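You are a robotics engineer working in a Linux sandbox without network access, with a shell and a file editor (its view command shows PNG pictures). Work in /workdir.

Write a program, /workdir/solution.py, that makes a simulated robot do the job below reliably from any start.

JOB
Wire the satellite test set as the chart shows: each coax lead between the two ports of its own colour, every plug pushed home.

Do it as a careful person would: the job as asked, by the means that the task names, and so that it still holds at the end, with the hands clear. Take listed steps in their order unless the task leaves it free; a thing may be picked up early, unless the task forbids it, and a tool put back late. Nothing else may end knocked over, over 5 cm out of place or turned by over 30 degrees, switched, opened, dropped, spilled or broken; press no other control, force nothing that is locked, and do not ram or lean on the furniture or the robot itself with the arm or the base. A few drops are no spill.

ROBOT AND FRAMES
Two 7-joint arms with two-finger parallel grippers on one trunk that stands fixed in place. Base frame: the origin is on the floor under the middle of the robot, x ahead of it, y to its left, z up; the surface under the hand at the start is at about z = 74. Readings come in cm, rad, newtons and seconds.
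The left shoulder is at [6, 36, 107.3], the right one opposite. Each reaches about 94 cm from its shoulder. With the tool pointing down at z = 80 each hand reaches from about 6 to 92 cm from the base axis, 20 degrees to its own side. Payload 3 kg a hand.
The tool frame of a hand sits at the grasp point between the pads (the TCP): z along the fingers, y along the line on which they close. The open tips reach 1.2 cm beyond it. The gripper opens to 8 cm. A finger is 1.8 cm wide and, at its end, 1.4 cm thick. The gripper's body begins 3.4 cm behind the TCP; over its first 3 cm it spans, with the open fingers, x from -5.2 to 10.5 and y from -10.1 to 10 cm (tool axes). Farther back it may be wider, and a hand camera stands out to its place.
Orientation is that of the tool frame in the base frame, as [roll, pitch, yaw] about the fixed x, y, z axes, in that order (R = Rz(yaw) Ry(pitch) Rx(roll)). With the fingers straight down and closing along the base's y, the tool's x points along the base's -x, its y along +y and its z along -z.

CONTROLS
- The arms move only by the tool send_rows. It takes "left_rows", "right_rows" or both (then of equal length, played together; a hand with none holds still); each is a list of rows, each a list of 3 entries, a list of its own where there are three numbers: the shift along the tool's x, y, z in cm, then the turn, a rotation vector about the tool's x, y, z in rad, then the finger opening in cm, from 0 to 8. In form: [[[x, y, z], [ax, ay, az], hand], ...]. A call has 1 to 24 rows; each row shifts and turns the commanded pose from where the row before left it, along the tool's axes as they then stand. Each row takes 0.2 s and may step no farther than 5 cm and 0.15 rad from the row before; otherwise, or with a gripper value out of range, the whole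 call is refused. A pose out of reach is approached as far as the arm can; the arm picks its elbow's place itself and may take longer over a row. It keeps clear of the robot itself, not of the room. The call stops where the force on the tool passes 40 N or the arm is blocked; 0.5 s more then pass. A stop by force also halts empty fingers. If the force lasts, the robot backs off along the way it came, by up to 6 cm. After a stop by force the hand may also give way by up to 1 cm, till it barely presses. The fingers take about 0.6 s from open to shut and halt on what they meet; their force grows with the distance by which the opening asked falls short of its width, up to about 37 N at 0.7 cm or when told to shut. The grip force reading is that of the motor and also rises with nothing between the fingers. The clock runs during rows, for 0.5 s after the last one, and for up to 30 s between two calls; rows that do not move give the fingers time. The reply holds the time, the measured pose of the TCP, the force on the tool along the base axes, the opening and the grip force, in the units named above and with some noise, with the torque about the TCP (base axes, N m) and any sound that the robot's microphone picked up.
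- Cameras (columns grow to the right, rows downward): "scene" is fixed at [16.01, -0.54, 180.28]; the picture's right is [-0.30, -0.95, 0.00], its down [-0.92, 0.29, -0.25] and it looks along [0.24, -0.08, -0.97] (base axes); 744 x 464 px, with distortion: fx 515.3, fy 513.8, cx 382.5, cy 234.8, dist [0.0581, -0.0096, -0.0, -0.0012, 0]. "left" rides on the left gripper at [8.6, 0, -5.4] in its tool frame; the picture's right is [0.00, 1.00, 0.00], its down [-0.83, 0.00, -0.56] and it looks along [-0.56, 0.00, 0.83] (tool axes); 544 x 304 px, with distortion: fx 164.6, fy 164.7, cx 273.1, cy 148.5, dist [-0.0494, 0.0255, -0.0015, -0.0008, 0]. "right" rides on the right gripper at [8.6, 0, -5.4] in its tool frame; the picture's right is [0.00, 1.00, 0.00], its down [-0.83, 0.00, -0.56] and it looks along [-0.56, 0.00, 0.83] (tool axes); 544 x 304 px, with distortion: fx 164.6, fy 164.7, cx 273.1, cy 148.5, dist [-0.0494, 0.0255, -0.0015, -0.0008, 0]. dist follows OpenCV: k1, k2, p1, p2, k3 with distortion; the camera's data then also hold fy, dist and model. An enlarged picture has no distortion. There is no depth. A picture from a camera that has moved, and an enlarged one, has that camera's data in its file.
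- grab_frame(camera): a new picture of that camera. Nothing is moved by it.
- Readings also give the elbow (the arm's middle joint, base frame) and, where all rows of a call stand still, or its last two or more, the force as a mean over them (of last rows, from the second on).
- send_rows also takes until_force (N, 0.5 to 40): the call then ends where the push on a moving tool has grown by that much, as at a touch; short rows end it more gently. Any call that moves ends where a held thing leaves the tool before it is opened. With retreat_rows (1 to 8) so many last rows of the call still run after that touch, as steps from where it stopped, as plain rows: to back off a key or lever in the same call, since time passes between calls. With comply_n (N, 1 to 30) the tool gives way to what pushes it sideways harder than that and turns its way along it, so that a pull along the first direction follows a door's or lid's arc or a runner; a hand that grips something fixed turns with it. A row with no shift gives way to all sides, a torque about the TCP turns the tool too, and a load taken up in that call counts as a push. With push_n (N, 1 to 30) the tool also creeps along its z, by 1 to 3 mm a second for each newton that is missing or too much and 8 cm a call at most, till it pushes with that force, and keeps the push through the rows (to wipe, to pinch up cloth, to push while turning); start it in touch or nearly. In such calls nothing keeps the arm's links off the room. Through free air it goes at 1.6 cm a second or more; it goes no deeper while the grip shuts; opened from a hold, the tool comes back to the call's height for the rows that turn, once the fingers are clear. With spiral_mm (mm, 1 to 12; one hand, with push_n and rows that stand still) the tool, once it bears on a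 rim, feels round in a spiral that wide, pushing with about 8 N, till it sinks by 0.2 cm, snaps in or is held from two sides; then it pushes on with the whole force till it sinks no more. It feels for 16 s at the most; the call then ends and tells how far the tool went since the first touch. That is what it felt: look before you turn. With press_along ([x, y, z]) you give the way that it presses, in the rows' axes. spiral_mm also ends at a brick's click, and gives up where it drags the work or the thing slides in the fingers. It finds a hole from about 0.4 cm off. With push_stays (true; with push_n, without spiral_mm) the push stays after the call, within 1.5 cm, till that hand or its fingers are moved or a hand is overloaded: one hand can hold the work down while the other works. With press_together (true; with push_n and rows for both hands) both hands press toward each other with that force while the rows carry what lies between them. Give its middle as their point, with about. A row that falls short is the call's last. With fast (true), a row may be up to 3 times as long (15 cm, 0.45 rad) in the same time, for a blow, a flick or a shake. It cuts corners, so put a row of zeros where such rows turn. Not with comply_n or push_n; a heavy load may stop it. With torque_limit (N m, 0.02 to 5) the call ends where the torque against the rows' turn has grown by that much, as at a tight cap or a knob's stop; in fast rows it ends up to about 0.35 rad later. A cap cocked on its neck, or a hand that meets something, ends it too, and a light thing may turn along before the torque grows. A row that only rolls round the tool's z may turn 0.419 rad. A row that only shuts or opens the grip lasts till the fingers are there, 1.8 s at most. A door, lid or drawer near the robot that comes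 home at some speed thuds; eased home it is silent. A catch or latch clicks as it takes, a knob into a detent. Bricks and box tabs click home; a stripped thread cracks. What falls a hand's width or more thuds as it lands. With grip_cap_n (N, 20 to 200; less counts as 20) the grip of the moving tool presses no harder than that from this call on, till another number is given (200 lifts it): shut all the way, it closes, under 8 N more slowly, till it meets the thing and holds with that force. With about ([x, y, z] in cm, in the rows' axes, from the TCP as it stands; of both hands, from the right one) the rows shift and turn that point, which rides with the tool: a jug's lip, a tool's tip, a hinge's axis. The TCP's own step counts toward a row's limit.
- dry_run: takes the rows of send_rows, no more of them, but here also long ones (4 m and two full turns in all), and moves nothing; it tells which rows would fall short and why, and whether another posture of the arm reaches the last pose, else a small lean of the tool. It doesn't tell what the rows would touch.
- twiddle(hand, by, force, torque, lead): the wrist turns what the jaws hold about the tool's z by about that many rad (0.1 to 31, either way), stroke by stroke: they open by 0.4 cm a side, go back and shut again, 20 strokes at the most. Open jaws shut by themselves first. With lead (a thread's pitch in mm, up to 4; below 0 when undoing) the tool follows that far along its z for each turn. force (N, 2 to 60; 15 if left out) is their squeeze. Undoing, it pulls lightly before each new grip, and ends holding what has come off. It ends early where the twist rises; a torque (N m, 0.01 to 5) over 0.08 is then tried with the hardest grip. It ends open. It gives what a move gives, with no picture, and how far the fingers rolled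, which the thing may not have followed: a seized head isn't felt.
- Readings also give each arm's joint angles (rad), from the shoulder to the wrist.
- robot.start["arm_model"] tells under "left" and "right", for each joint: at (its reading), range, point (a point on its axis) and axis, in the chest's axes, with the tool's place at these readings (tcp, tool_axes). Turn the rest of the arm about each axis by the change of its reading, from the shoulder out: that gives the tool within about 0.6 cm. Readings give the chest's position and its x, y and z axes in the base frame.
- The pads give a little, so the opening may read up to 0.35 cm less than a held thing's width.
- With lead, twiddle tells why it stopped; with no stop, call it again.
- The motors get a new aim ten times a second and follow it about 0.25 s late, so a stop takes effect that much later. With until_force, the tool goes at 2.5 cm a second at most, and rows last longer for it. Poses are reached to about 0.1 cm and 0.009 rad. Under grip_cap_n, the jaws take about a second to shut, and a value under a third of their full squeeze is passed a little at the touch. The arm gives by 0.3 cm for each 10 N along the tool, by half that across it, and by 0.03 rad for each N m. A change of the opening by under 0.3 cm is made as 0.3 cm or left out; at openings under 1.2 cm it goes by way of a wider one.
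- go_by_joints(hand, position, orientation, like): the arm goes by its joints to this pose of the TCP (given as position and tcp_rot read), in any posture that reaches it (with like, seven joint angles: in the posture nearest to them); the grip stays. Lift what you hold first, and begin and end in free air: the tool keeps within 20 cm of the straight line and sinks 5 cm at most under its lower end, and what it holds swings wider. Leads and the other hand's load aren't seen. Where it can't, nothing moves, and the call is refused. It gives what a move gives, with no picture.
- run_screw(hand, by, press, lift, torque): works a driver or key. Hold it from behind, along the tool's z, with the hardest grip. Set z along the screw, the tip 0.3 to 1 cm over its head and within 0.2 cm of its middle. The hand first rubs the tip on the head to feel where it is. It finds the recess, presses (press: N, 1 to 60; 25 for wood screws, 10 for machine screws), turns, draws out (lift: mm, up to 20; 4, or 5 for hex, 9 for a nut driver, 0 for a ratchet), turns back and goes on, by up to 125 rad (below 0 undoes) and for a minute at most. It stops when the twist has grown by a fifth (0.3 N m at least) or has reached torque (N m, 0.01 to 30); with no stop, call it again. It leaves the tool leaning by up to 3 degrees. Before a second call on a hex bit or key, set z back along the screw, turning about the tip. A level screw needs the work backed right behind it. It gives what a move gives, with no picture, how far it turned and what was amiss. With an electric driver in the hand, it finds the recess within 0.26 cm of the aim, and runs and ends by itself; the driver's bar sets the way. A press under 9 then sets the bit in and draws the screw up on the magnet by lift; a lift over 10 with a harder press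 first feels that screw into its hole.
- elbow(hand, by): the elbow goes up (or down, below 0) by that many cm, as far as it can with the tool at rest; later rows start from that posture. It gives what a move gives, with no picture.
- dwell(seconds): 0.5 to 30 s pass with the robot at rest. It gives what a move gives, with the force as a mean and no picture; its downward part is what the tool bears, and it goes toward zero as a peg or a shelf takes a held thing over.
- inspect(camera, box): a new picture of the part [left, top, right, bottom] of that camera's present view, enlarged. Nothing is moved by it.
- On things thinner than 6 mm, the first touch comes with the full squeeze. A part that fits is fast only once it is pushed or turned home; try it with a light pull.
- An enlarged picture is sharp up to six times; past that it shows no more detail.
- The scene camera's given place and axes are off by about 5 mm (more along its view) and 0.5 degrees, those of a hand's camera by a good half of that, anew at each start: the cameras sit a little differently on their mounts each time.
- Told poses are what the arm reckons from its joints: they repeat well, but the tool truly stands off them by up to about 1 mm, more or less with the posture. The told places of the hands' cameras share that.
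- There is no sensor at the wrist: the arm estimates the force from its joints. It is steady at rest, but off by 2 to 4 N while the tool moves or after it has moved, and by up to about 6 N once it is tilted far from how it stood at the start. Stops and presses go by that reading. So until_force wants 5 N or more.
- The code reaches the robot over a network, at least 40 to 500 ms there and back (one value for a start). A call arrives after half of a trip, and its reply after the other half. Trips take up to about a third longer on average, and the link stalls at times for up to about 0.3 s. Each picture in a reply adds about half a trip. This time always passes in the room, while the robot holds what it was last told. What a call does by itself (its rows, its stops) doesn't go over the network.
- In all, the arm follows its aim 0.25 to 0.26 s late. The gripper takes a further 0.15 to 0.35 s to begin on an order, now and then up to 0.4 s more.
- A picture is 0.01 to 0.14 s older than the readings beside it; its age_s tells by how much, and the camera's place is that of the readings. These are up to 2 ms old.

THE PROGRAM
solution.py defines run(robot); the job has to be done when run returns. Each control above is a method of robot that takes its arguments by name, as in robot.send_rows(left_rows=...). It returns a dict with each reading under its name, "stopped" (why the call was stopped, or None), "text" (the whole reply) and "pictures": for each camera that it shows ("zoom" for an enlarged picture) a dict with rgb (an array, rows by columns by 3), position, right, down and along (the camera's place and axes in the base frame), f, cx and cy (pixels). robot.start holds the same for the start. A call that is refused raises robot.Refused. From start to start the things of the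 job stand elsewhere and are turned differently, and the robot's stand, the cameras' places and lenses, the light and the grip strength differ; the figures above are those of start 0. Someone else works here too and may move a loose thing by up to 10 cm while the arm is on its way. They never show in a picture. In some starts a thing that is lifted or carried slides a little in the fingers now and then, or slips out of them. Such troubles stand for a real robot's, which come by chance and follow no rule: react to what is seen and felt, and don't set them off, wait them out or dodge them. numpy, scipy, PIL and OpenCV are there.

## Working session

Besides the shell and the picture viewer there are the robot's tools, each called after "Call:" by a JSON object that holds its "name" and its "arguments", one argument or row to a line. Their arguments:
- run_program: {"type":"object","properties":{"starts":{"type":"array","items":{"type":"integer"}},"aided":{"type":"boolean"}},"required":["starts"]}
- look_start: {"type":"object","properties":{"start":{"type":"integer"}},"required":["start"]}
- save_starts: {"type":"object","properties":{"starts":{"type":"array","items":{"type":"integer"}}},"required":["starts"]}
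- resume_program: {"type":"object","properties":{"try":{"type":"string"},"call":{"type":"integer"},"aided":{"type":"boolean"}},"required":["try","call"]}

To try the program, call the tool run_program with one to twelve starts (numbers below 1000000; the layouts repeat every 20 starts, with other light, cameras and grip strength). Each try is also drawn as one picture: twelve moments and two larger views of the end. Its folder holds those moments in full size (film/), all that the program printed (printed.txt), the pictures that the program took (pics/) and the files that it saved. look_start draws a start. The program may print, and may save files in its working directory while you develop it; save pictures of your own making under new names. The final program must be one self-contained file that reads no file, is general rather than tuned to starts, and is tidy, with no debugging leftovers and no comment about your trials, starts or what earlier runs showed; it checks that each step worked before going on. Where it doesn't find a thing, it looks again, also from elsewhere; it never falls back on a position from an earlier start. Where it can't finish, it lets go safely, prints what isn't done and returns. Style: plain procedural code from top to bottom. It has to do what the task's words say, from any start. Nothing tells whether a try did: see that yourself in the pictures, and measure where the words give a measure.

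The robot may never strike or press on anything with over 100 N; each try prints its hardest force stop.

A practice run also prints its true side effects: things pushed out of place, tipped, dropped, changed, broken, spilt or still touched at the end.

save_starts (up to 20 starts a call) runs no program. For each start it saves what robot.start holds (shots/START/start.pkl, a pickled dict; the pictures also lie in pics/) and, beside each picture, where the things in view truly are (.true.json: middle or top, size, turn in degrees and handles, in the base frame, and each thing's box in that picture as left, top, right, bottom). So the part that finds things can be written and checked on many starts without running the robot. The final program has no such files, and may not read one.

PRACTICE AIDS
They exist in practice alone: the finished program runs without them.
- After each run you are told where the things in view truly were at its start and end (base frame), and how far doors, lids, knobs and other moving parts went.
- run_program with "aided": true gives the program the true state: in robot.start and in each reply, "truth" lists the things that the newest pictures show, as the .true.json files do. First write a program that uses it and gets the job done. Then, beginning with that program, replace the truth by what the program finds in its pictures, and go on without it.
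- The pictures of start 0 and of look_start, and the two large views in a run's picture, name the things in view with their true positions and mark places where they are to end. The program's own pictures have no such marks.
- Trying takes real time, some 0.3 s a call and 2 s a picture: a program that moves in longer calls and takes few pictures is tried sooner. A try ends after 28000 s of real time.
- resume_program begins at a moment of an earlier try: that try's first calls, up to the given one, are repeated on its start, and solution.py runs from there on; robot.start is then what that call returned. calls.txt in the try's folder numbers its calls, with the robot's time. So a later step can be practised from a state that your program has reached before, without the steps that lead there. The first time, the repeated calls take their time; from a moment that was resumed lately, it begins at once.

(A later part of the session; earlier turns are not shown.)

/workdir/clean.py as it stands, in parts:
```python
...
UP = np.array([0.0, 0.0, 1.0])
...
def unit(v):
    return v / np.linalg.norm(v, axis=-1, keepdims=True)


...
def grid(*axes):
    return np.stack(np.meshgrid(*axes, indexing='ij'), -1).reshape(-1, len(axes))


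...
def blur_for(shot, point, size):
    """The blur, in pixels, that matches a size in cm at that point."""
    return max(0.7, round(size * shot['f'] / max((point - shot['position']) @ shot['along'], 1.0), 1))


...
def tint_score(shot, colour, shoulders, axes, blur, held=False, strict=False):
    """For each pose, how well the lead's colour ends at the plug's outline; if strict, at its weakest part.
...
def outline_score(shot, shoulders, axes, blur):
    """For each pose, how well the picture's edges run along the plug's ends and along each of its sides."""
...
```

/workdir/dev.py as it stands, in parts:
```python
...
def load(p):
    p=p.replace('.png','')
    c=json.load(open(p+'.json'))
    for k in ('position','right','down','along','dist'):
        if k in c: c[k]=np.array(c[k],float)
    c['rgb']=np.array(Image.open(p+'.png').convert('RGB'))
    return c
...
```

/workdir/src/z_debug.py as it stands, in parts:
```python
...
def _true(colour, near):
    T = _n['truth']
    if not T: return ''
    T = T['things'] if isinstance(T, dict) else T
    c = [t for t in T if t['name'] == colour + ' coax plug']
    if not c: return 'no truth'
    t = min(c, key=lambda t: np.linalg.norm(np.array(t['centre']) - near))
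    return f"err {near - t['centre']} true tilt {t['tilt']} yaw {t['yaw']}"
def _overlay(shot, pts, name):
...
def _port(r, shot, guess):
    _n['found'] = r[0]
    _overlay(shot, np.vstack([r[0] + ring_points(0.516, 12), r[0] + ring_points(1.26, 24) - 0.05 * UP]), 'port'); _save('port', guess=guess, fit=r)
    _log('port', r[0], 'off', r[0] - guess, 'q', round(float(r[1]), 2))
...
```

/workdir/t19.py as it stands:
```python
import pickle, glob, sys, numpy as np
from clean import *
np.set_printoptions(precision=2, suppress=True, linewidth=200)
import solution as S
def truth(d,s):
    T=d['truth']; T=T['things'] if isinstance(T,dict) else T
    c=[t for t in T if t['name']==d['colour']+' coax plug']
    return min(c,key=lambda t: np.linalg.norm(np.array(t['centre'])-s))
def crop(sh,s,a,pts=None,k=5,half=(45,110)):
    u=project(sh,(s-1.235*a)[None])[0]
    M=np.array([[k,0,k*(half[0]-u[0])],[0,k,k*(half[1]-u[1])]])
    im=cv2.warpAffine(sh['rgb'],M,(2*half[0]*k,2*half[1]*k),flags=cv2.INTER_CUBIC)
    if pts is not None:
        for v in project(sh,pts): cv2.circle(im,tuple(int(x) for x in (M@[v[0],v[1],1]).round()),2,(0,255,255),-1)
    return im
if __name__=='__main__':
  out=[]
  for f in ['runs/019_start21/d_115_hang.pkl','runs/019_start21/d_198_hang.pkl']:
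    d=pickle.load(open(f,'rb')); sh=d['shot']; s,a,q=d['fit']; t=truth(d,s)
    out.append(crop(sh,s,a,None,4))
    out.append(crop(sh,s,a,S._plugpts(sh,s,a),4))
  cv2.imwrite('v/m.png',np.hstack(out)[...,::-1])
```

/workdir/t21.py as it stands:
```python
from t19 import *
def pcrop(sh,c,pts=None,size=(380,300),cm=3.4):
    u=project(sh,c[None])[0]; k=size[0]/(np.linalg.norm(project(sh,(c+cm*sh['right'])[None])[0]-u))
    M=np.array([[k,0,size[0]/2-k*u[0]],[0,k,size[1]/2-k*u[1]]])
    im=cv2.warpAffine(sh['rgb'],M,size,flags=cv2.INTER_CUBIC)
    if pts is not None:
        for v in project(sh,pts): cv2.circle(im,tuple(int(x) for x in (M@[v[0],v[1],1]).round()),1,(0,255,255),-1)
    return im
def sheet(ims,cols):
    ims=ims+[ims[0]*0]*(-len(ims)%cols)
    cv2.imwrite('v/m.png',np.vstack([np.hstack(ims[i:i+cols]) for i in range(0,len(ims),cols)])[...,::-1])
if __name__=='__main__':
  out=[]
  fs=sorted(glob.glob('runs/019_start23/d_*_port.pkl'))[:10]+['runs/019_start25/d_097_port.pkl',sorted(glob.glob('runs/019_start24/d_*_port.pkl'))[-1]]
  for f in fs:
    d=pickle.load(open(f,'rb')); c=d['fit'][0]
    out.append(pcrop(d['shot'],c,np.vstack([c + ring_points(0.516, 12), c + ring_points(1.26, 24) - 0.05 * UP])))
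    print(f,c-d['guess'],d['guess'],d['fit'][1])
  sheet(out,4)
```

Call:
{"name": "run_program", "arguments": {
  "starts": [26,28,31,33,35,36,39,40],
  "aided": true
}}

```text
start 26: the program ran to its end; ended at 496 s after 243 calls; force stops 0; side effects: none; picture: runs/020_start26/film.png
truly, at the start (base frame, cm): black coax lead middle [64.1, 25.1, 74.3]; black coax plug middle [64.3, 14.0, 74.7], turned 13.0 degrees; black coax plug middle [69.0, 15.1, 74.7], turned 13.0 degrees; green coax lead middle [46.1, 30.9, 74.3]; green coax plug middle [43.8, 19.9, 74.7], turned 0.0 degrees; green coax plug middle [48.6, 20.0, 74.7], turned 0.0 degrees; red coax lead middle [55.4, 26.6, 74.3]; red coax plug middle [53.2, 15.7, 74.7], turned 1.0 degrees; red coax plug middle [58.0, 15.8, 74.7], turned 1.0 degrees; yellow coax lead middle [61.5, -50.7, 74.3]; yellow coax plug middle [58.4, -40.0, 74.7], turned 3.0 degrees; yellow coax plug middle [63.2, -39.7, 74.7], turned 3.0 degrees; white coax lead middle [47.7, -47.8, 74.3]; white coax plug middle [46.6, -36.7, 74.7], turned -7.0 degrees; white coax plug middle [51.4, -37.3, 74.7], turned -7.0 degrees; wiring chart middle [87.1, -4.5, 87.3], turned -105.0 degrees
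truly, at the end (base frame, cm): black coax lead middle [70.5, -7.4, 83.2]; black coax plug middle [65.4, 1.3, 81.5], turned 127.0 degrees; black coax plug middle [64.7, -15.7, 79.1], turned -54.0 degrees; green coax lead middle [60.0, -11.8, 85.9]; green coax plug middle [64.7, -22.9, 79.1], turned -22.0 degrees; green coax plug middle [61.8, 1.3, 81.5], turned 126.0 degrees; red coax lead middle [66.7, -3.6, 83.8]; red coax plug middle [58.2, 1.3, 81.5], turned 127.0 degrees; red coax plug middle [64.7, -12.1, 79.1], turned -71.0 degrees; yellow coax lead middle [57.4, -9.8, 81.2]; yellow coax plug middle [54.6, 1.3, 81.5], turned -119.0 degrees; yellow coax plug middle [64.7, -19.3, 79.1], turned 83.0 degrees; white coax lead middle [52.8, -19.9, 85.8]; white coax plug middle [48.9, -11.5, 79.5], turned -124.0 degrees; white coax plug middle [60.7, -22.9, 79.1], turned 84.0 degrees
[134 284s] push right MISSED lean 240.0 shoulder-aim [-0.06 -0.01  1.06] ahead/aside of found [ 0.2  -0.05] F [1.1, 2.2, 
[243 487s] home 10 pops 0 real 1146 Fri Dec 25 14:10:34 2026

start 28: the program ran to its end; ended at 524 s after 255 calls; force stops 1, the hardest at 40 N; side effects: none; picture: runs/020_start28/film.png
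truly, at the start (base frame, cm): black coax lead middle [70.7, 41.0, 74.3]; black coax plug middle [66.4, 30.7, 74.7], turned -11.0 degrees; black coax plug middle [71.1, 29.8, 74.7], turned -11.0 degrees; green coax lead middle [34.2, 39.0, 74.3]; green coax plug middle [36.1, 28.0, 74.7], turned 22.0 degrees; green coax plug middle [40.6, 29.8, 74.7], turned 22.0 degrees; red coax lead middle [52.6, 43.0, 74.3]; red coax plug middle [52.5, 31.9, 74.7], turned 12.0 degrees; red coax plug middle [57.2, 32.8, 74.7], turned 12.0 degrees; yellow coax lead middle [59.3, -35.8, 74.3]; yellow coax plug middle [57.7, -24.8, 74.7], turned -4.0 degrees; yellow coax plug middle [62.5, -25.1, 74.7], turned -4.0 degrees; white coax lead middle [43.2, -36.4, 74.3]; white coax plug middle [45.6, -25.5, 74.7], turned -25.0 degrees; white coax plug middle [50.0, -27.6, 74.7], turned -25.0 degrees
truly, at the end (base frame, cm): black coax lead middle [65.5, 7.2, 83.8]; black coax plug middle [60.4, 16.3, 81.5], turned 128.0 degrees; black coax plug middle [59.7, -0.7, 79.1], turned -73.0 degrees; green coax lead middle [55.6, 3.1, 86.5]; green coax plug middle [59.7, -7.9, 79.1], turned 0.0 degrees; green coax plug middle [56.8, 16.3, 81.5], turned 128.0 degrees; red coax lead middle [51.9, 7.3, 82.0]; red coax plug middle [59.7, 2.9, 79.1], turned -44.0 degrees; red coax plug middle [53.2, 16.3, 81.5], turned 128.0 degrees; yellow coax lead middle [52.1, 5.1, 81.7]; yellow coax plug middle [49.6, 16.3, 81.5], turned -113.0 degrees; yellow coax plug middle [59.7, -4.3, 79.1], turned 83.0 degrees; white coax lead middle [48.8, -3.8, 87.3]; white coax plug middle [43.9, 3.5, 79.5], turned -126.0 degrees; white coax plug middle [55.7, -7.9, 79.1], turned 82.0 degrees
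[138 301s] push right MISSED lean 240.0 shoulder-aim [-0.06 -0.18  0.96] ahead/aside of found [0.35 0.03] F [-2.4, -2.1, 
[255 514s] home 10 pops 0 real 1313 Fri Dec 25 14:12:51 2026

start 31: the program ran to its end; ended at 446 s after 249 calls; force stops 0; side effects: none; picture: runs/020_start31/film.png
truly, at the start (base frame, cm): black coax lead middle [54.8, 37.3, 74.3]; black coax plug middle [57.2, 26.4, 74.7], turned 25.0 degrees; black coax plug middle [61.5, 28.4, 74.7], turned 25.0 degrees; green coax lead middle [33.9, 35.0, 74.3]; green coax plug middle [30.0, 24.5, 74.7], turned -8.0 degrees; green coax plug middle [34.7, 23.9, 74.7], turned -8.0 degrees; red coax lead middle [43.2, 38.5, 74.3]; red coax plug middle [42.4, 27.4, 74.7], turned 9.0 degrees; red coax plug middle [47.1, 28.1, 74.7], turned 9.0 degrees; yellow coax lead middle [50.5, -35.1, 74.4]; yellow coax plug middle [51.7, -24.1, 74.7], turned -16.0 degrees; yellow coax plug middle [56.3, -25.6, 74.7], turned -20.0 degrees; white coax lead middle [44.7, -37.7, 74.4]; white coax plug middle [38.1, -28.6, 74.7], turned 23.0 degrees; white coax plug middle [42.6, -26.8, 74.7], turned 23.0 degrees; wiring chart middle [77.5, -5.1, 87.3], turned -103.0 degrees
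truly, at the end (base frame, cm): black coax lead middle [60.5, 2.4, 83.1]; black coax plug middle [55.4, 11.3, 81.5], turned 123.0 degrees; black coax plug middle [54.7, -5.7, 79.1], turned -62.0 degrees; green coax lead middle [50.4, -1.9, 86.5]; green coax plug middle [54.7, -12.9, 79.1], turned -2.0 degrees; green coax plug middle [51.8, 11.3, 81.5], turned 126.0 degrees; red coax lead middle [47.2, 1.8, 82.1]; red coax plug middle [54.7, -2.1, 79.1], turned -12.0 degrees; red coax plug middle [48.2, 11.3, 81.5], turned 132.0 degrees; yellow coax lead middle [47.1, 0.1, 81.7]; yellow coax plug middle [44.6, 11.4, 81.5], turned -136.0 degrees; yellow coax plug middle [54.7, -9.3, 79.1], turned 82.0 degrees; white coax lead middle [46.7, -5.6, 88.0]; white coax plug middle [50.7, -12.9, 79.1], turned -96.0 degrees; white coax plug middle [38.9, -1.5, 79.5], turned 50.0 degrees
[249 440s] home 10 pops 0 real 1143 Fri Dec 25 14:10:30 2026

start 33: the program ran to its end; ended at 550 s after 246 calls; force stops 0; side effects: none; picture: runs/020_start33/film.png
truly, at the start (base frame, cm): black coax lead middle [64.1, 26.0, 74.3]; black coax plug middle [61.3, 15.2, 74.7], turned -2.0 degrees; black coax plug middle [66.1, 15.1, 74.7], turned -2.0 degrees; green coax lead middle [36.2, 25.7, 74.3]; green coax plug middle [35.7, 14.6, 74.7], turned 9.0 degrees; green coax plug middle [40.4, 15.4, 74.7], turned 10.0 degrees; red coax lead middle [49.6, 28.3, 74.3]; red coax plug middle [50.8, 17.2, 74.7], turned 19.0 degrees; red coax plug middle [55.3, 18.7, 74.7], turned 19.0 degrees; yellow coax lead middle [56.5, -47.3, 74.3]; yellow coax plug middle [54.8, -36.3, 74.7], turned -3.0 degrees; yellow coax plug middle [59.5, -36.6, 74.7], turned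 -3.0 degrees; white coax lead middle [46.4, -44.7, 74.3]; white coax plug middle [44.2, -33.8, 74.7], turned -1.0 degrees; white coax plug middle [49.0, -33.9, 74.7], turned -1.0 degrees; wiring chart middle [82.9, -7.2, 87.3], turned -80.0 degrees
truly, at the end (base frame, cm): black coax lead middle [65.6, -7.7, 83.8]; black coax plug middle [60.4, 1.3, 81.5], turned 128.0 degrees; black coax plug middle [59.7, -15.7, 79.1], turned -72.0 degrees; green coax lead middle [55.2, -11.8, 86.2]; green coax plug middle [59.7, -22.9, 79.1], turned -15.0 degrees; green coax plug middle [56.8, 1.3, 81.5], turned 128.0 degrees; red coax lead middle [61.8, -3.4, 83.9]; red coax plug middle [53.2, 1.3, 81.5], turned 133.0 degrees; red coax plug middle [59.8, -12.0, 79.1], turned -68.0 degrees; yellow coax lead middle [52.5, -9.5, 81.3]; yellow coax plug middle [49.6, 1.4, 81.5], turned -141.0 degrees; yellow coax plug middle [59.7, -19.3, 79.1], turned 79.0 degrees; white coax lead middle [47.7, -20.2, 84.8]; white coax plug middle [43.9, -11.5, 79.5], turned -123.0 degrees; white coax plug middle [55.7, -22.9, 79.1], turned 77.0 degrees
[232 523s]     WIDTH left 1.37 -> 1.3 in send_rows None
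[246 536s] home 10 pops 0 real 1293 Fri Dec 25 14:12:33 2026

start 35: the program ran to its end; ended at 444 s after 236 calls; force stops 1, the hardest at 40 N; side effects: none; picture: runs/020_start35/film.png
truly, at the start (base frame, cm): black coax lead middle [71.0, 42.4, 74.3]; black coax plug middle [67.0, 31.9, 74.7], turned -8.0 degrees; black coax plug middle [71.8, 31.3, 74.7], turned -8.0 degrees; green coax lead middle [39.2, 41.4, 74.3]; green coax plug middle [40.6, 30.3, 74.7], turned 20.0 degrees; green coax plug middle [45.2, 32.0, 74.7], turned 20.0 degrees; red coax lead middle [58.4, 41.1, 74.3]; red coax plug middle [55.8, 30.2, 74.7], turned -1.0 degrees; red coax plug middle [60.6, 30.2, 74.7], turned -1.0 degrees; yellow coax lead middle [64.6, -29.3, 74.3]; yellow coax plug middle [61.8, -18.5, 74.7], turned 2.0 degrees; yellow coax plug middle [66.6, -18.3, 74.7], turned 2.0 degrees; white coax lead middle [51.0, -36.5, 74.3]; white coax plug middle [49.7, -25.4, 74.7], turned -5.0 degrees; white coax plug middle [54.4, -25.9, 74.7], turned -5.0 degrees; wiring chart middle [85.9, 4.5, 87.3], turned -98.0 degrees
truly, at the end (base frame, cm): black coax lead middle [70.5, 7.3, 83.5]; black coax plug middle [65.4, 16.3, 81.5], turned 129.0 degrees; black coax plug middle [64.7, -0.7, 79.1], turned -73.0 degrees; green coax lead middle [60.3, 3.2, 86.2]; green coax plug middle [64.7, -7.9, 79.1], turned -17.0 degrees; green coax plug middle [61.8, 16.3, 81.5], turned 129.0 degrees; red coax lead middle [57.1, 7.4, 82.2]; red coax plug middle [64.7, 2.9, 79.1], turned -69.0 degrees; red coax plug middle [58.2, 16.3, 81.5], turned 132.0 degrees; yellow coax lead middle [57.2, 5.2, 81.9]; yellow coax plug middle [54.6, 16.4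, 81.5], turned -137.0 degrees; yellow coax plug middle [64.7, -4.3, 79.1], turned 77.0 degrees; white coax lead middle [52.2, -5.3, 82.7]; white coax plug middle [48.9, 3.5, 79.5], turned -98.0 degrees; white coax plug middle [60.7, -7.9, 79.1], turned 81.0 degrees
[38 66s]     WIDTH right 1.39 -> 1.33 in send_rows None
[236 436s] home 10 pops 0 real 1130 Fri Dec 25 14:09:49 2026

start 36: the program ran to its end; ended at 436 s after 257 calls; force stops 0; side effects: none; picture: runs/020_start36/film.png
truly, at the start (base frame, cm): black coax lead middle [67.8, 38.8, 74.3]; black coax plug middle [67.4, 27.6, 74.7], turned 10.0 degrees; black coax plug middle [72.1, 28.4, 74.7], turned 10.0 degrees; green coax lead middle [39.2, 36.1, 74.3]; green coax plug middle [41.4, 25.2, 74.7], turned 24.0 degrees; green coax plug middle [45.8, 27.2, 74.7], turned 24.0 degrees; red coax lead middle [60.2, 38.4, 74.3]; red coax plug middle [57.5, 27.6, 74.7], turned -2.0 degrees; red coax plug middle [62.3, 27.5, 74.7], turned -2.0 degrees; yellow coax lead middle [72.3, -37.6, 74.3]; yellow coax plug middle [65.0, -29.2, 74.7], turned 28.0 degrees; yellow coax plug middle [69.3, -26.9, 74.7], turned 28.0 degrees; white coax lead middle [42.3, -34.3, 74.3]; white coax plug middle [43.2, -23.2, 74.7], turned -17.0 degrees; white coax plug middle [47.8, -24.6, 74.7], turned -17.0 degrees; wiring chart middle [84.5, -6.2, 87.3], turned -92.0 degrees
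truly, at the end (base frame, cm): black coax lead middle [70.1, 2.7, 81.5]; black coax plug middle [65.4, 11.3, 81.5], turned 128.0 degrees; black coax plug middle [64.7, -5.7, 79.1], turned -74.0 degrees; green coax lead middle [60.1, -1.8, 85.9]; green coax plug middle [64.7, -12.9, 79.1], turned -21.0 degrees; green coax plug middle [61.8, 11.3, 81.5], turned 128.0 degrees; red coax lead middle [56.9, 2.0, 82.7]; red coax plug middle [64.7, -2.1, 79.1], turned -33.0 degrees; red coax plug middle [58.2, 11.3, 81.5], turned 128.0 degrees; yellow coax lead middle [63.7, 2.8, 83.4]; yellow coax plug middle [64.7, -9.3, 79.1], turned 77.0 degrees; yellow coax plug middle [54.6, 11.3, 81.5], turned -83.0 degrees; white coax lead middle [52.5, -10.3, 84.7]; white coax plug middle [48.9, -1.6, 79.5], turned -120.0 degrees; white coax plug middle [60.7, -12.9, 79.1], turned 82.0 degrees
[257 432s] home 10 pops 0 real 1144 Fri Dec 25 14:10:31 2026

start 39: the program ran to its end; ended at 439 s after 248 calls; force stops 0; side effects: none; picture: runs/020_start39/film.png
truly, at the start (base frame, cm): black coax lead middle [52.0, 36.7, 74.4]; black coax plug middle [54.9, 25.5, 74.7], turned 23.0 degrees; black coax plug middle [58.7, 28.4, 74.7], turned 25.0 degrees; green coax lead middle [38.7, 35.6, 74.3]; green coax plug middle [34.9, 25.1, 74.7], turned -8.0 degrees; green coax plug middle [39.6, 24.5, 74.7], turned -8.0 degrees; red coax lead middle [48.3, 36.7, 74.4]; red coax plug middle [44.8, 26.0, 74.7], turned -4.0 degrees; red coax plug middle [49.5, 25.7, 74.7], turned -12.0 degrees; yellow coax lead middle [51.0, -38.8, 74.3]; yellow coax plug middle [50.0, -27.7, 74.7], turned -7.0 degrees; yellow coax plug middle [54.7, -28.3, 74.7], turned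 -7.0 degrees; white coax lead middle [43.5, -34.4, 74.3]; white coax plug middle [41.4, -23.5, 74.7], turned -2.0 degrees; white coax plug middle [46.2, -23.6, 74.7], turned -2.0 degrees; wiring chart middle [81.1, -5.5, 87.3], turned -96.0 degrees
truly, at the end (base frame, cm): black coax lead middle [59.3, 3.0, 81.4]; black coax plug middle [55.4, 11.3, 81.5], turned 122.0 degrees; black coax plug middle [54.7, -5.7, 79.1], turned -19.0 degrees; green coax lead middle [50.1, -1.8, 86.0]; green coax plug middle [54.7, -12.9, 79.1], turned -11.0 degrees; green coax plug middle [51.8, 11.3, 81.5], turned 127.0 degrees; red coax lead middle [47.0, 2.0, 82.1]; red coax plug middle [54.7, -2.1, 79.1], turned -22.0 degrees; red coax plug middle [48.2, 11.3, 81.5], turned 132.0 degrees; yellow coax lead middle [47.1, 0.2, 81.7]; yellow coax plug middle [44.6, 11.4, 81.5], turned -130.0 degrees; yellow coax plug middle [54.7, -9.3, 79.1], turned 81.0 degrees; white coax lead middle [43.8, -9.0, 87.1]; white coax plug middle [38.9, -1.5, 79.5], turned -131.0 degrees; white coax plug middle [50.7, -12.9, 79.1], turned 82.0 degrees
[246 433s] home 10 pops 0 real 1189 Fri Dec 25 14:10:47 2026

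start 40: the program ran to its end; ended at 407 s after 244 calls; force stops 0; side effects: none; picture: runs/020_start40/film.png
truly, at the start (base frame, cm): black coax lead middle [65.3, 26.2, 74.3]; black coax plug middle [59.9, 16.5, 74.7], turned -17.0 degrees; black coax plug middle [64.5, 15.1, 74.7], turned -17.0 degrees; green coax lead middle [43.3, 28.6, 74.3]; green coax plug middle [40.0, 18.0, 74.7], turned -5.0 degrees; green coax plug middle [44.8, 17.6, 74.7], turned -5.0 degrees; red coax lead middle [53.9, 27.5, 74.3]; red coax plug middle [50.6, 16.8, 74.7], turned -5.0 degrees; red coax plug middle [55.4, 16.4, 74.7], turned -5.0 degrees; yellow coax lead middle [69.0, -45.3, 74.3]; yellow coax plug middle [62.7, -36.2, 74.7], turned 22.0 degrees; yellow coax plug middle [67.1, -34.4, 74.7], turned 22.0 degrees; white coax lead middle [45.0, -49.1, 74.3]; white coax plug middle [44.4, -38.0, 74.7], turned -9.0 degrees; white coax plug middle [49.1, -38.8, 74.7], turned -9.0 degrees; wiring chart middle [78.2, -3.3, 87.3], turned -87.0 degrees
truly, at the end (base frame, cm): black coax lead middle [65.6, -7.7, 84.0]; black coax plug middle [60.4, 1.3, 81.5], turned 124.0 degrees; black coax plug middle [59.8, -15.6, 79.1], turned -77.0 degrees; green coax lead middle [55.1, -11.8, 86.1]; green coax plug middle [59.7, -22.8, 79.1], turned -13.0 degrees; green coax plug middle [56.8, 1.3, 81.5], turned 122.0 degrees; red coax lead middle [52.1, -8.0, 82.1]; red coax plug middle [59.7, -12.1, 79.1], turned -26.0 degrees; red coax plug middle [53.2, 1.3, 81.5], turned 125.0 degrees; yellow coax lead middle [52.0, -9.7, 81.7]; yellow coax plug middle [49.6, 1.4, 81.5], turned -129.0 degrees; yellow coax plug middle [59.7, -19.3, 79.1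], turned 82.0 degrees; white coax lead middle [47.7, -20.0, 85.4]; white coax plug middle [43.9, -11.5, 79.5], turned -123.0 degrees; white coax plug middle [55.7, -22.9, 79.1], turned 82.0 degrees
[244 401s] home 10 pops 0 real 1037 Fri Dec 25 14:08:46 2026
```

```bash
cd /workdir && cp -r src src_v3 && grep -h " tri " runs/020*/log.txt | sed 's/.*tilt \([0-9.]*\) az.*err/\1 err/' | tr '\n' ';' | sed 's/ true tilt//g; s/ yaw [-0-9.]*//g'; echo; grep "TIGHT\|REFUSED\|stopped\|posture differs" runs/020*/log.txt | cut -c10-200 | head -40
```

```text
2.4 err [-0.26 -0.03 -0.2 ] 2;2.4 err [-0.15  0.14 -0.14] 2;2.4 err [ 0.02 -0.05 -0.13] 2;2.6 err [-0.14  0.24 -0.09] 2;3.9 err [-0.02 -0.04 -0.12] 4;1.9 err [-0.04  0.2  -0.18] 2;2.1 err [-0.03  0.19 -0.12] 2;2.0 err [ 0.07 -0.06 -0.08] 2;3.0 err [-0.01  0.19 -0.11] 2;4.7 err [-0.01 -0.09 -0.1 ] 4;3.7 err [-0.11  0.   -0.02] 3;3.6 err [-0.07 -0.07 -0.05] 2;2.5 err [-0.08 -0.01  0.01] 3;2.2 err [-0.07  0.03 -0.07] 2;4.2 err [-0.03 -0.05  0.05] 4;2.8 err [ 0.05 -0.07 -0.01] 2;3.0 err [ 0.13  0.09 -0.11] 2;3.1 err [ 0.01  0.   -0.02] 3;3.8 err [ 0.1   0.05 -0.18] 3;2.2 err [ 0.03 -0.45  0.14] 3;1.7 err [0.06 0.08 0.01] 2;1.8 err [-0.02  0.05  0.  ] 2;2.3 err [ 0.06 -0.15  0.01] 2;3.5 err [-0.08 -0.03 -0.02] 3;1.7 err [ 0.09 -0.21 -0.07] 2;2.0 err [-0.05 -0.14 -0.11] 2;2.5 err [ 0.16  0.27 -0.08] 2;2.0 err [-0.04  0.07 -0.03] 2;2.3 err [-0.04 -0.1  -0.24] 2;2.9 err [-0.07  0.02 -0.11] 2;2.4 err [-0.3  -0.2  -0.12] 2;2.5 err [-0.05  0.18 -0.04] 2;2.4 err [ 0.03 -0.17 -0.04] 2;2.0 err [-0.2  -0.09 -0.07] 2;2.8 err [-0.02 -0.21 -0.08] 3;4.1 err [-0.08 -0.04 -0.03] 3;3.3 err [-0.09 -0.03 -0.03] 2;3.1 err [ 0.12  0.08 -0.14] 4;4.0 err [-0.11 -0.02 -0.01] 3;3.8 err [ 0.1   0.05 -0.12] 4;
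start28/log.txt:[48 93s]     send_rows right stopped in row 2e is now the measured one heard None F [-2.0, -3.0, -1.2]
start35/log.txt:[47 80s]     send_rows right stopped in row 3e is now the measured one heard None F [-0.6, 2.6, -1.2]
start36/log.txt:[165 291s]     TIGHT send_rows left link 3 1.1 gap 46.5 room 0.44 [-0.78  0.5   0.72  2.59  1.72  0.53  0.14]
start36/log.txt:[166 292s]     TIGHT send_rows left link 3 0.2 gap 47.5 room 0.48 [-0.75  0.57  0.69  2.55  1.75  0.5   0.08]
start36/log.txt:[167 294s]     TIGHT send_rows left link 3 0.2 gap 47.4 room 0.48 [-0.75  0.57  0.69  2.55  1.75  0.5   0.08]
start39/log.txt:[141 262s]     TIGHT send_rows left link 3 1.3 gap 29.8 room 0.22 [ 1.18 -0.48 -0.78  2.81  1.02  0.33 -1.87]
start39/log.txt:[202 371s] REFUSED go_by_joints it found no way there; nothing moved
start39/log.txt:[202 371s] REFUSED go_by_joints it found no way there; nothing moved
start40/log.txt:[56 86s]     TIGHT send_rows left link 0 1.0 gap 30.3 room 0.71 [-0.26  0.55  0.87  2.25  1.6   0.14 -2.46]
```

```bash
cd /workdir && for r in runs/020*; do echo -n "${r: -2} empty: "; grep -A1 " empty " $r/log.txt | grep " port " | awk '{printf "%s ", $NF}'; echo -n " | full: "; tail -n 11 $r/log.txt | grep " port " | awk '{printf "%s ", $NF}'; echo; done; grep -h " grip " runs/020*/log.txt | awk '{print $6,$10,$12,$20}' | python -c "
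import sys,numpy as np
a=np.loadtxt(sys.stdin); print(a.min(0),a.mean(0).round(2),a.max(0))"; grep -h "HOME" runs/020*/log.txt | sed 's/.*found \[//; s/\] F.*//' | python -c "
import sys,numpy as np
a=np.loadtxt(sys.stdin); print(a.min(0),a.mean(0).round(2),a.max(0),a.std(0))";  grep -h " hang " runs/020*/log.txt | sed 's/.* q //' | awk '{print $1}' | sort -n | head -20 | tr '\n' ' '
```

```text
26 empty: 0.77 0.78 0.26 0.24 0.81 0.81 0.73 0.75 0.79 0.83  | full: 0.08 0.01 0.42 0.36 0.16 0.13 0.17 -0.02 0.1 -0.0 
28 empty: 0.75 0.76 0.23 0.26 0.78 0.78 0.72 0.74 0.76 0.8  | full: 0.06 0.01 0.46 0.33 0.08 0.16 -0.06 -0.02 0.12 0.02 
31 empty: 0.78 0.78 0.28 0.27 0.82 0.82 0.75 0.76 0.81 0.83  | full: 0.11 0.01 0.49 0.31 0.17 0.21 0.16 0.17 -0.01 -0.04 
33 empty: 0.77 0.74 0.23 0.26 0.81 0.76 0.72 0.7 0.8 0.79  | full: 0.15 0.03 0.39 0.38 0.17 0.17 -0.03 -0.03 0.1 0.0 
35 empty: 0.78 0.77 0.28 0.25 0.82 0.8 0.75 0.75 0.8 0.82  | full: 0.14 0.02 0.36 0.33 0.1 0.14 0.2 0.18 0.11 0.09 
36 empty: 0.78 0.76 0.3 0.26 0.81 0.79 0.74 0.73 0.8 0.82  | full: 0.09 0.02 0.32 0.3 0.13 0.14 0.19 0.17 0.12 0.02 
39 empty: 0.77 0.76 0.28 0.29 0.81 0.79 0.72 0.72 0.79 0.82  | full: 0.11 -0.0 0.53 0.34 0.13 0.14 0.18 0.2 0.12 0.13 
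40 empty: 0.77 0.78 0.27 0.28 0.81 0.81 0.73 0.76 0.8 0.83  | full: 0.07 0.0 0.35 0.33 0.16 0.18 0.18 0.18 0.11 0.01 
[37.5   1.82  0.35  0.46] [43.73  2.06  0.74  0.63] [47.8   2.42  1.15  0.79]
[ 0.05 -0.06] [0.19 0.  ] [0.33 0.06] [0.05099265 0.02686889]
0.13 0.18 0.24 0.25 0.27 0.38 0.43 0.62 0.62 0.63 0.64 0.66 0.66 0.67 0.67 0.67 0.7 0.7 0.71 0.73 
```

View /workdir/runs/020_start31/film.png

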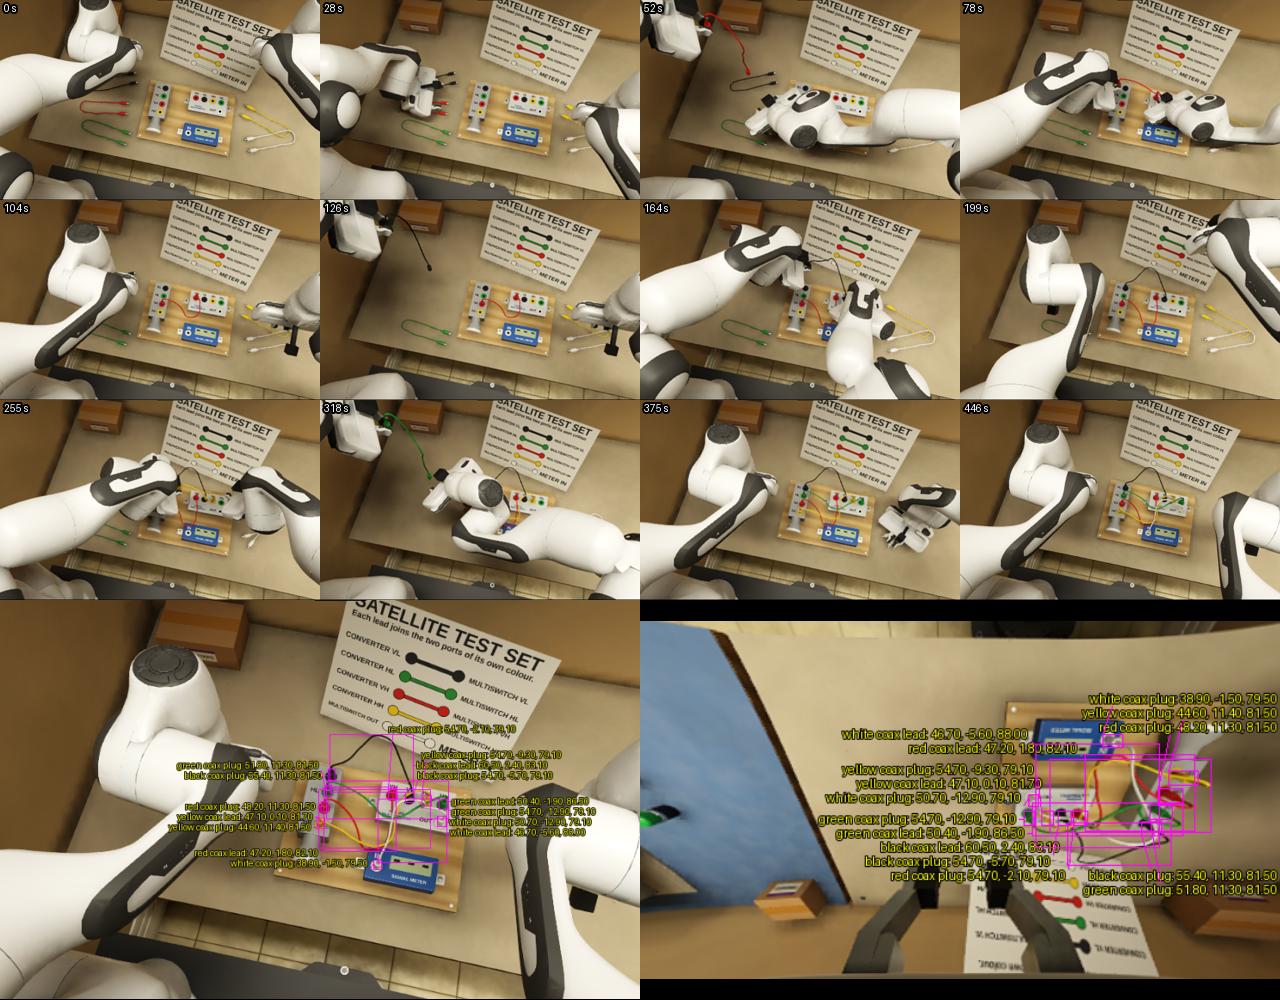

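```bash
cd /workdir && grep -B4 -A2 "stopped in row" runs/020_start28/log.txt runs/020_start35/log.txt | cut -c18-220; sed -n 44,52p runs/020_start28/calls.txt; grep -B3 -A2 MISSED runs/020_start2[68]/log.txt | cut -c18-220
cat > t27.py <<'E'
from t21 import *
cols=['red']*2+['black']*2+['yellow']*2+['green']*2+['white']*2
def presence(shot,colour,port):
    across=unit(np.cross(port-shot['position'],UP))
    sh=port+grid(np.arange(-0.6,0.61,0.1),np.arange(-0.4,0.41,0.1))@[across,UP]; ax=np.tile(-UP,(len(sh),1))
    b=blur_for(shot,port,0.06)
    o=outline_score(shot,sh,ax,b); t=tint_score(shot,colour,sh,ax,b)
    return o.max(),t.max(),(o+t).max()/2
out=[]
for run in sorted(glob.glob('runs/020*')):
    fs=sorted(glob.glob(run+'/d_*_port.pkl'))
    for name,F in (('empty',fs[:10]),('full ',fs[-10:])):
        D=[pickle.load(open(f,'rb')) for f in F]
        r=np.array([presence(d['shot'],c,d['guess']) for d,c in zip(D,cols)])
        print(run[-2:],name,r[:,0],r[:,2])
        if run[-2:] in('31','36') and name=='full ': out+=[pcrop(d['shot'],d['guess']+1.5*UP,None,(220,260),5) for d in D]
sheet(out,5)
E
python t27.py
```

```text
log.txt-[40 78s] grip right angle 45.2 side 0.5 behind 2.04 beside 0.63 y -0.00 w 1.39 roll -16 q 0.66 tilt 0.9 az 157 err [-0.02  0.06 -0.12] true tilt 1 yaw -44.0
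log.txt-[42 82s] port [59.77  3.09 77.75] off [0.27 0.19 0.05] q 0.67
log.txt-[43 82s] grip right angle 46.1 side 0.3 behind 2.04 beside 0.56 y -0.05 w 1.39 roll -16 q 0.64 tilt 0.6 az -127 err [-0.15  0.04 -0.14] true tilt 0 yaw -44.0
log.txt-[45 89s] push right HOME lean 220.0 shoulder-aim [-0.07 -0.03 -0.06] ahead/aside of found [ 0.25 -0.03] F [-7.9, -4.5, 23.4]
log.txt:[48 93s]     send_rows right stopped in row 2e is now the measured one heard None F [-2.0, -3.0, -1.2]
log.txt-[51 100s] port [53.22 16.19 80.14] off [ 0.25 -0.1  -0.06] q 0.67
log.txt-[52 100s] grip left angle 41.2 side 0.2 behind 2.01 beside 0.73 y 0.02 w 1.3 roll -1 q 0.60 tilt 0.5 az 180 err [-0.02  0.1   0.  ] true tilt 1 yaw 127.0

log.txt-[40 69s] grip right angle 46.8 side 0.8 behind 1.94 beside 0.80 y -0.13 w 1.33 roll 4 q 0.62 tilt 1.9 az -154 err [-0.02  0.06  0.05] true tilt 3 yaw -68.0
log.txt-[42 73s] port [64.8   3.02 77.84] off [0.3  0.41 0.14] q 0.66
log.txt-[43 73s] grip right angle 47.1 side 0.5 behind 1.97 beside 0.74 y -0.04 w 1.33 roll 4 q 0.64 tilt 0.5 az -120 err [-0.09 -0.02 -0.01] true tilt 1 yaw -68.0
log.txt-[45 79s] push right HOME lean 220.0 shoulder-aim [-0.01  0.   -0.  ] ahead/aside of found [ 0.18 -0.01] F [-0.5, 2.4, 0.5]
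log.txt:[47 80s]     send_rows right stopped in row 3e is now the measured one heard None F [-0.6, 2.6, -1.2]
log.txt-[51 88s] port [58.29 16.12 80.18] off [ 0.33  0.12 -0.02] q 0.73
log.txt-[52 88s] grip left angle 38.2 side 0.1 behind 1.95 beside 0.87 y -0.04 w 1.33 roll 1 q 0.58 tilt 0.6 az 107 err [ 0.04 -0.03  0.02] true tilt 0 yaw 132.0
44 85.6 s send_rows
45 89.3 s send_rows
46 91.6 s send_rows
47 93.0 s send_rows
48 94.1 s send_rows
49 97.7 s go_by_joints
50 99.7 s go_by_joints
51 100.1 s inspect
52 103.1 s inspect
log.txt-[129 274s] grip right angle 46.3 side 0.3 behind 1.91 beside 0.85 y -0.07 w 1.3 roll 1 q 0.59 tilt 1.2 az -151 err [-0.12 -0.   -0.1 ] true tilt 1 yaw 77.0
log.txt-[131 278s] port [ 64.6  -19.04  77.78] off [0.09 0.28 0.08] q 0.71
log.txt-[132 278s] grip right angle 46.5 side 0.2 behind 1.92 beside 0.81 y -0.09 w 1.3 roll 1 q 0.52 tilt 0.3 az -97 err [-0.25  0.08 -0.09] true tilt 0 yaw 82.0
log.txt:[134 284s] push right MISSED lean 240.0 shoulder-aim [-0.06 -0.01  1.06] ahead/aside of found [ 0.2  -0.05] F [1.1, 2.2, 1.3]
log.txt-[136 288s] push right HOME lean 240.0 shoulder-aim [0.05 0.04 0.02] ahead/aside of found [0.29 0.02] F [0.2, 0.5, 0.6]
log.txt-[142 299s] port [54.71  1.12 80.13] off [ 0.31 -0.17 -0.07] q 0.66

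log.txt-[133 292s] grip right angle 41.2 side 0.5 behind 1.94 beside 0.92 y 0.00 w 1.3 roll -1 q 0.68 tilt 3.7 az 74 err [-0.07  0.07 -0.06] true tilt 4 yaw 87.0
log.txt-[135 295s] port [59.74 -4.03 77.7 ] off [0.24 0.28 0.  ] q 0.72
log.txt-[136 295s] grip right angle 41.3 side -0.2 behind 2.05 beside 0.93 y -0.02 w 1.3 roll 0 q 0.63 tilt 0.5 az -39 err [-0.12  0.07 -0.08] true tilt 1 yaw 82.0
log.txt:[138 301s] push right MISSED lean 240.0 shoulder-aim [-0.06 -0.18  0.96] ahead/aside of found [0.35 0.03] F [-2.4, -2.1, -0.8]
log.txt-[140 306s] push right HOME lean 240.0 shoulder-aim [ 0.09  0.05 -0.09] ahead/aside of found [0.26 0.05] F [-1.2, -2.3, 1.7]
log.txt-[146 317s] port [49.65 16.21 80.16] off [ 0.29 -0.08 -0.04] q 0.68
26 empty [0.11 0.04 0.05 0.06 0.11 0.05 0.13 0.01 0.03 0.06] [0.12 0.09 0.07 0.1  0.11 0.14 0.11 0.15 0.04 0.12]
26 full  [0.2  0.4  0.15 0.37 0.25 0.31 0.27 0.39 0.34 0.35] [0.25 0.28 0.24 0.39 0.17 0.18 0.21 0.29 0.1  0.13]
28 empty [0.12 0.02 0.06 0.04 0.1  0.03 0.12 0.04 0.03 0.07] [0.01 0.09 0.07 0.09 0.02 0.11 0.02 0.14 0.   0.1 ]
28 full  [0.1  0.33 0.14 0.36 0.22 0.32 0.38 0.42 0.35 0.35] [0.17 0.27 0.25 0.41 0.2  0.21 0.28 0.33 0.11 0.14]
31 empty [0.12 0.02 0.05 0.06 0.1  0.03 0.11 0.03 0.03 0.07] [0.05 0.08 0.08 0.09 0.05 0.09 0.07 0.11 0.   0.1 ]
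31 full  [0.11 0.36 0.08 0.37 0.35 0.25 0.35 0.42 0.35 0.37] [0.19 0.29 0.18 0.38 0.25 0.14 0.24 0.27 0.09 0.17]
33 empty [ 0.1   0.    0.06 -0.    0.12  0.    0.09  0.05  0.03  0.07] [0.09 0.09 0.07 0.1  0.12 0.12 0.06 0.15 0.1  0.11]
33 full  [0.07 0.31 0.08 0.38 0.11 0.31 0.12 0.44 0.17 0.35] [0.22 0.26 0.24 0.38 0.14 0.15 0.21 0.31 0.06 0.18]
35 empty [0.11 0.02 0.05 0.04 0.11 0.04 0.11 0.03 0.02 0.06] [0.06 0.08 0.07 0.11 0.06 0.12 0.07 0.14 0.06 0.11]
35 full  [0.1  0.38 0.13 0.37 0.18 0.22 0.29 0.42 0.34 0.38] [0.11 0.29 0.19 0.34 0.26 0.19 0.25 0.34 0.08 0.17]
36 empty [ 0.12  0.02 -0.    0.05  0.1   0.04  0.1   0.04  0.03  0.07] [0.07 0.08 0.06 0.09 0.06 0.11 0.05 0.13 0.04 0.11]
36 full  [0.3  0.34 0.21 0.35 0.18 0.34 0.28 0.45 0.38 0.35] [0.3  0.28 0.23 0.36 0.23 0.21 0.25 0.31 0.08 0.14]
39 empty [0.11 0.04 0.06 0.03 0.12 0.05 0.12 0.04 0.01 0.06] [ 0.02  0.09  0.07  0.1   0.04  0.11  0.03  0.14 -0.    0.11]
39 full  [0.09 0.36 0.09 0.37 0.23 0.22 0.31 0.38 0.33 0.36] [0.15 0.28 0.15 0.38 0.2  0.16 0.27 0.36 0.12 0.18]
40 empty [ 0.11  0.04 -0.01  0.02  0.11  0.04  0.11  0.03  0.03  0.06] [0.08 0.09 0.05 0.1  0.05 0.12 0.08 0.14 0.02 0.11]
40 full  [0.1  0.21 0.13 0.32 0.28 0.27 0.24 0.33 0.4  0.29] [0.18 0.2  0.22 0.37 0.22 0.22 0.22 0.25 0.08 0.17]
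```

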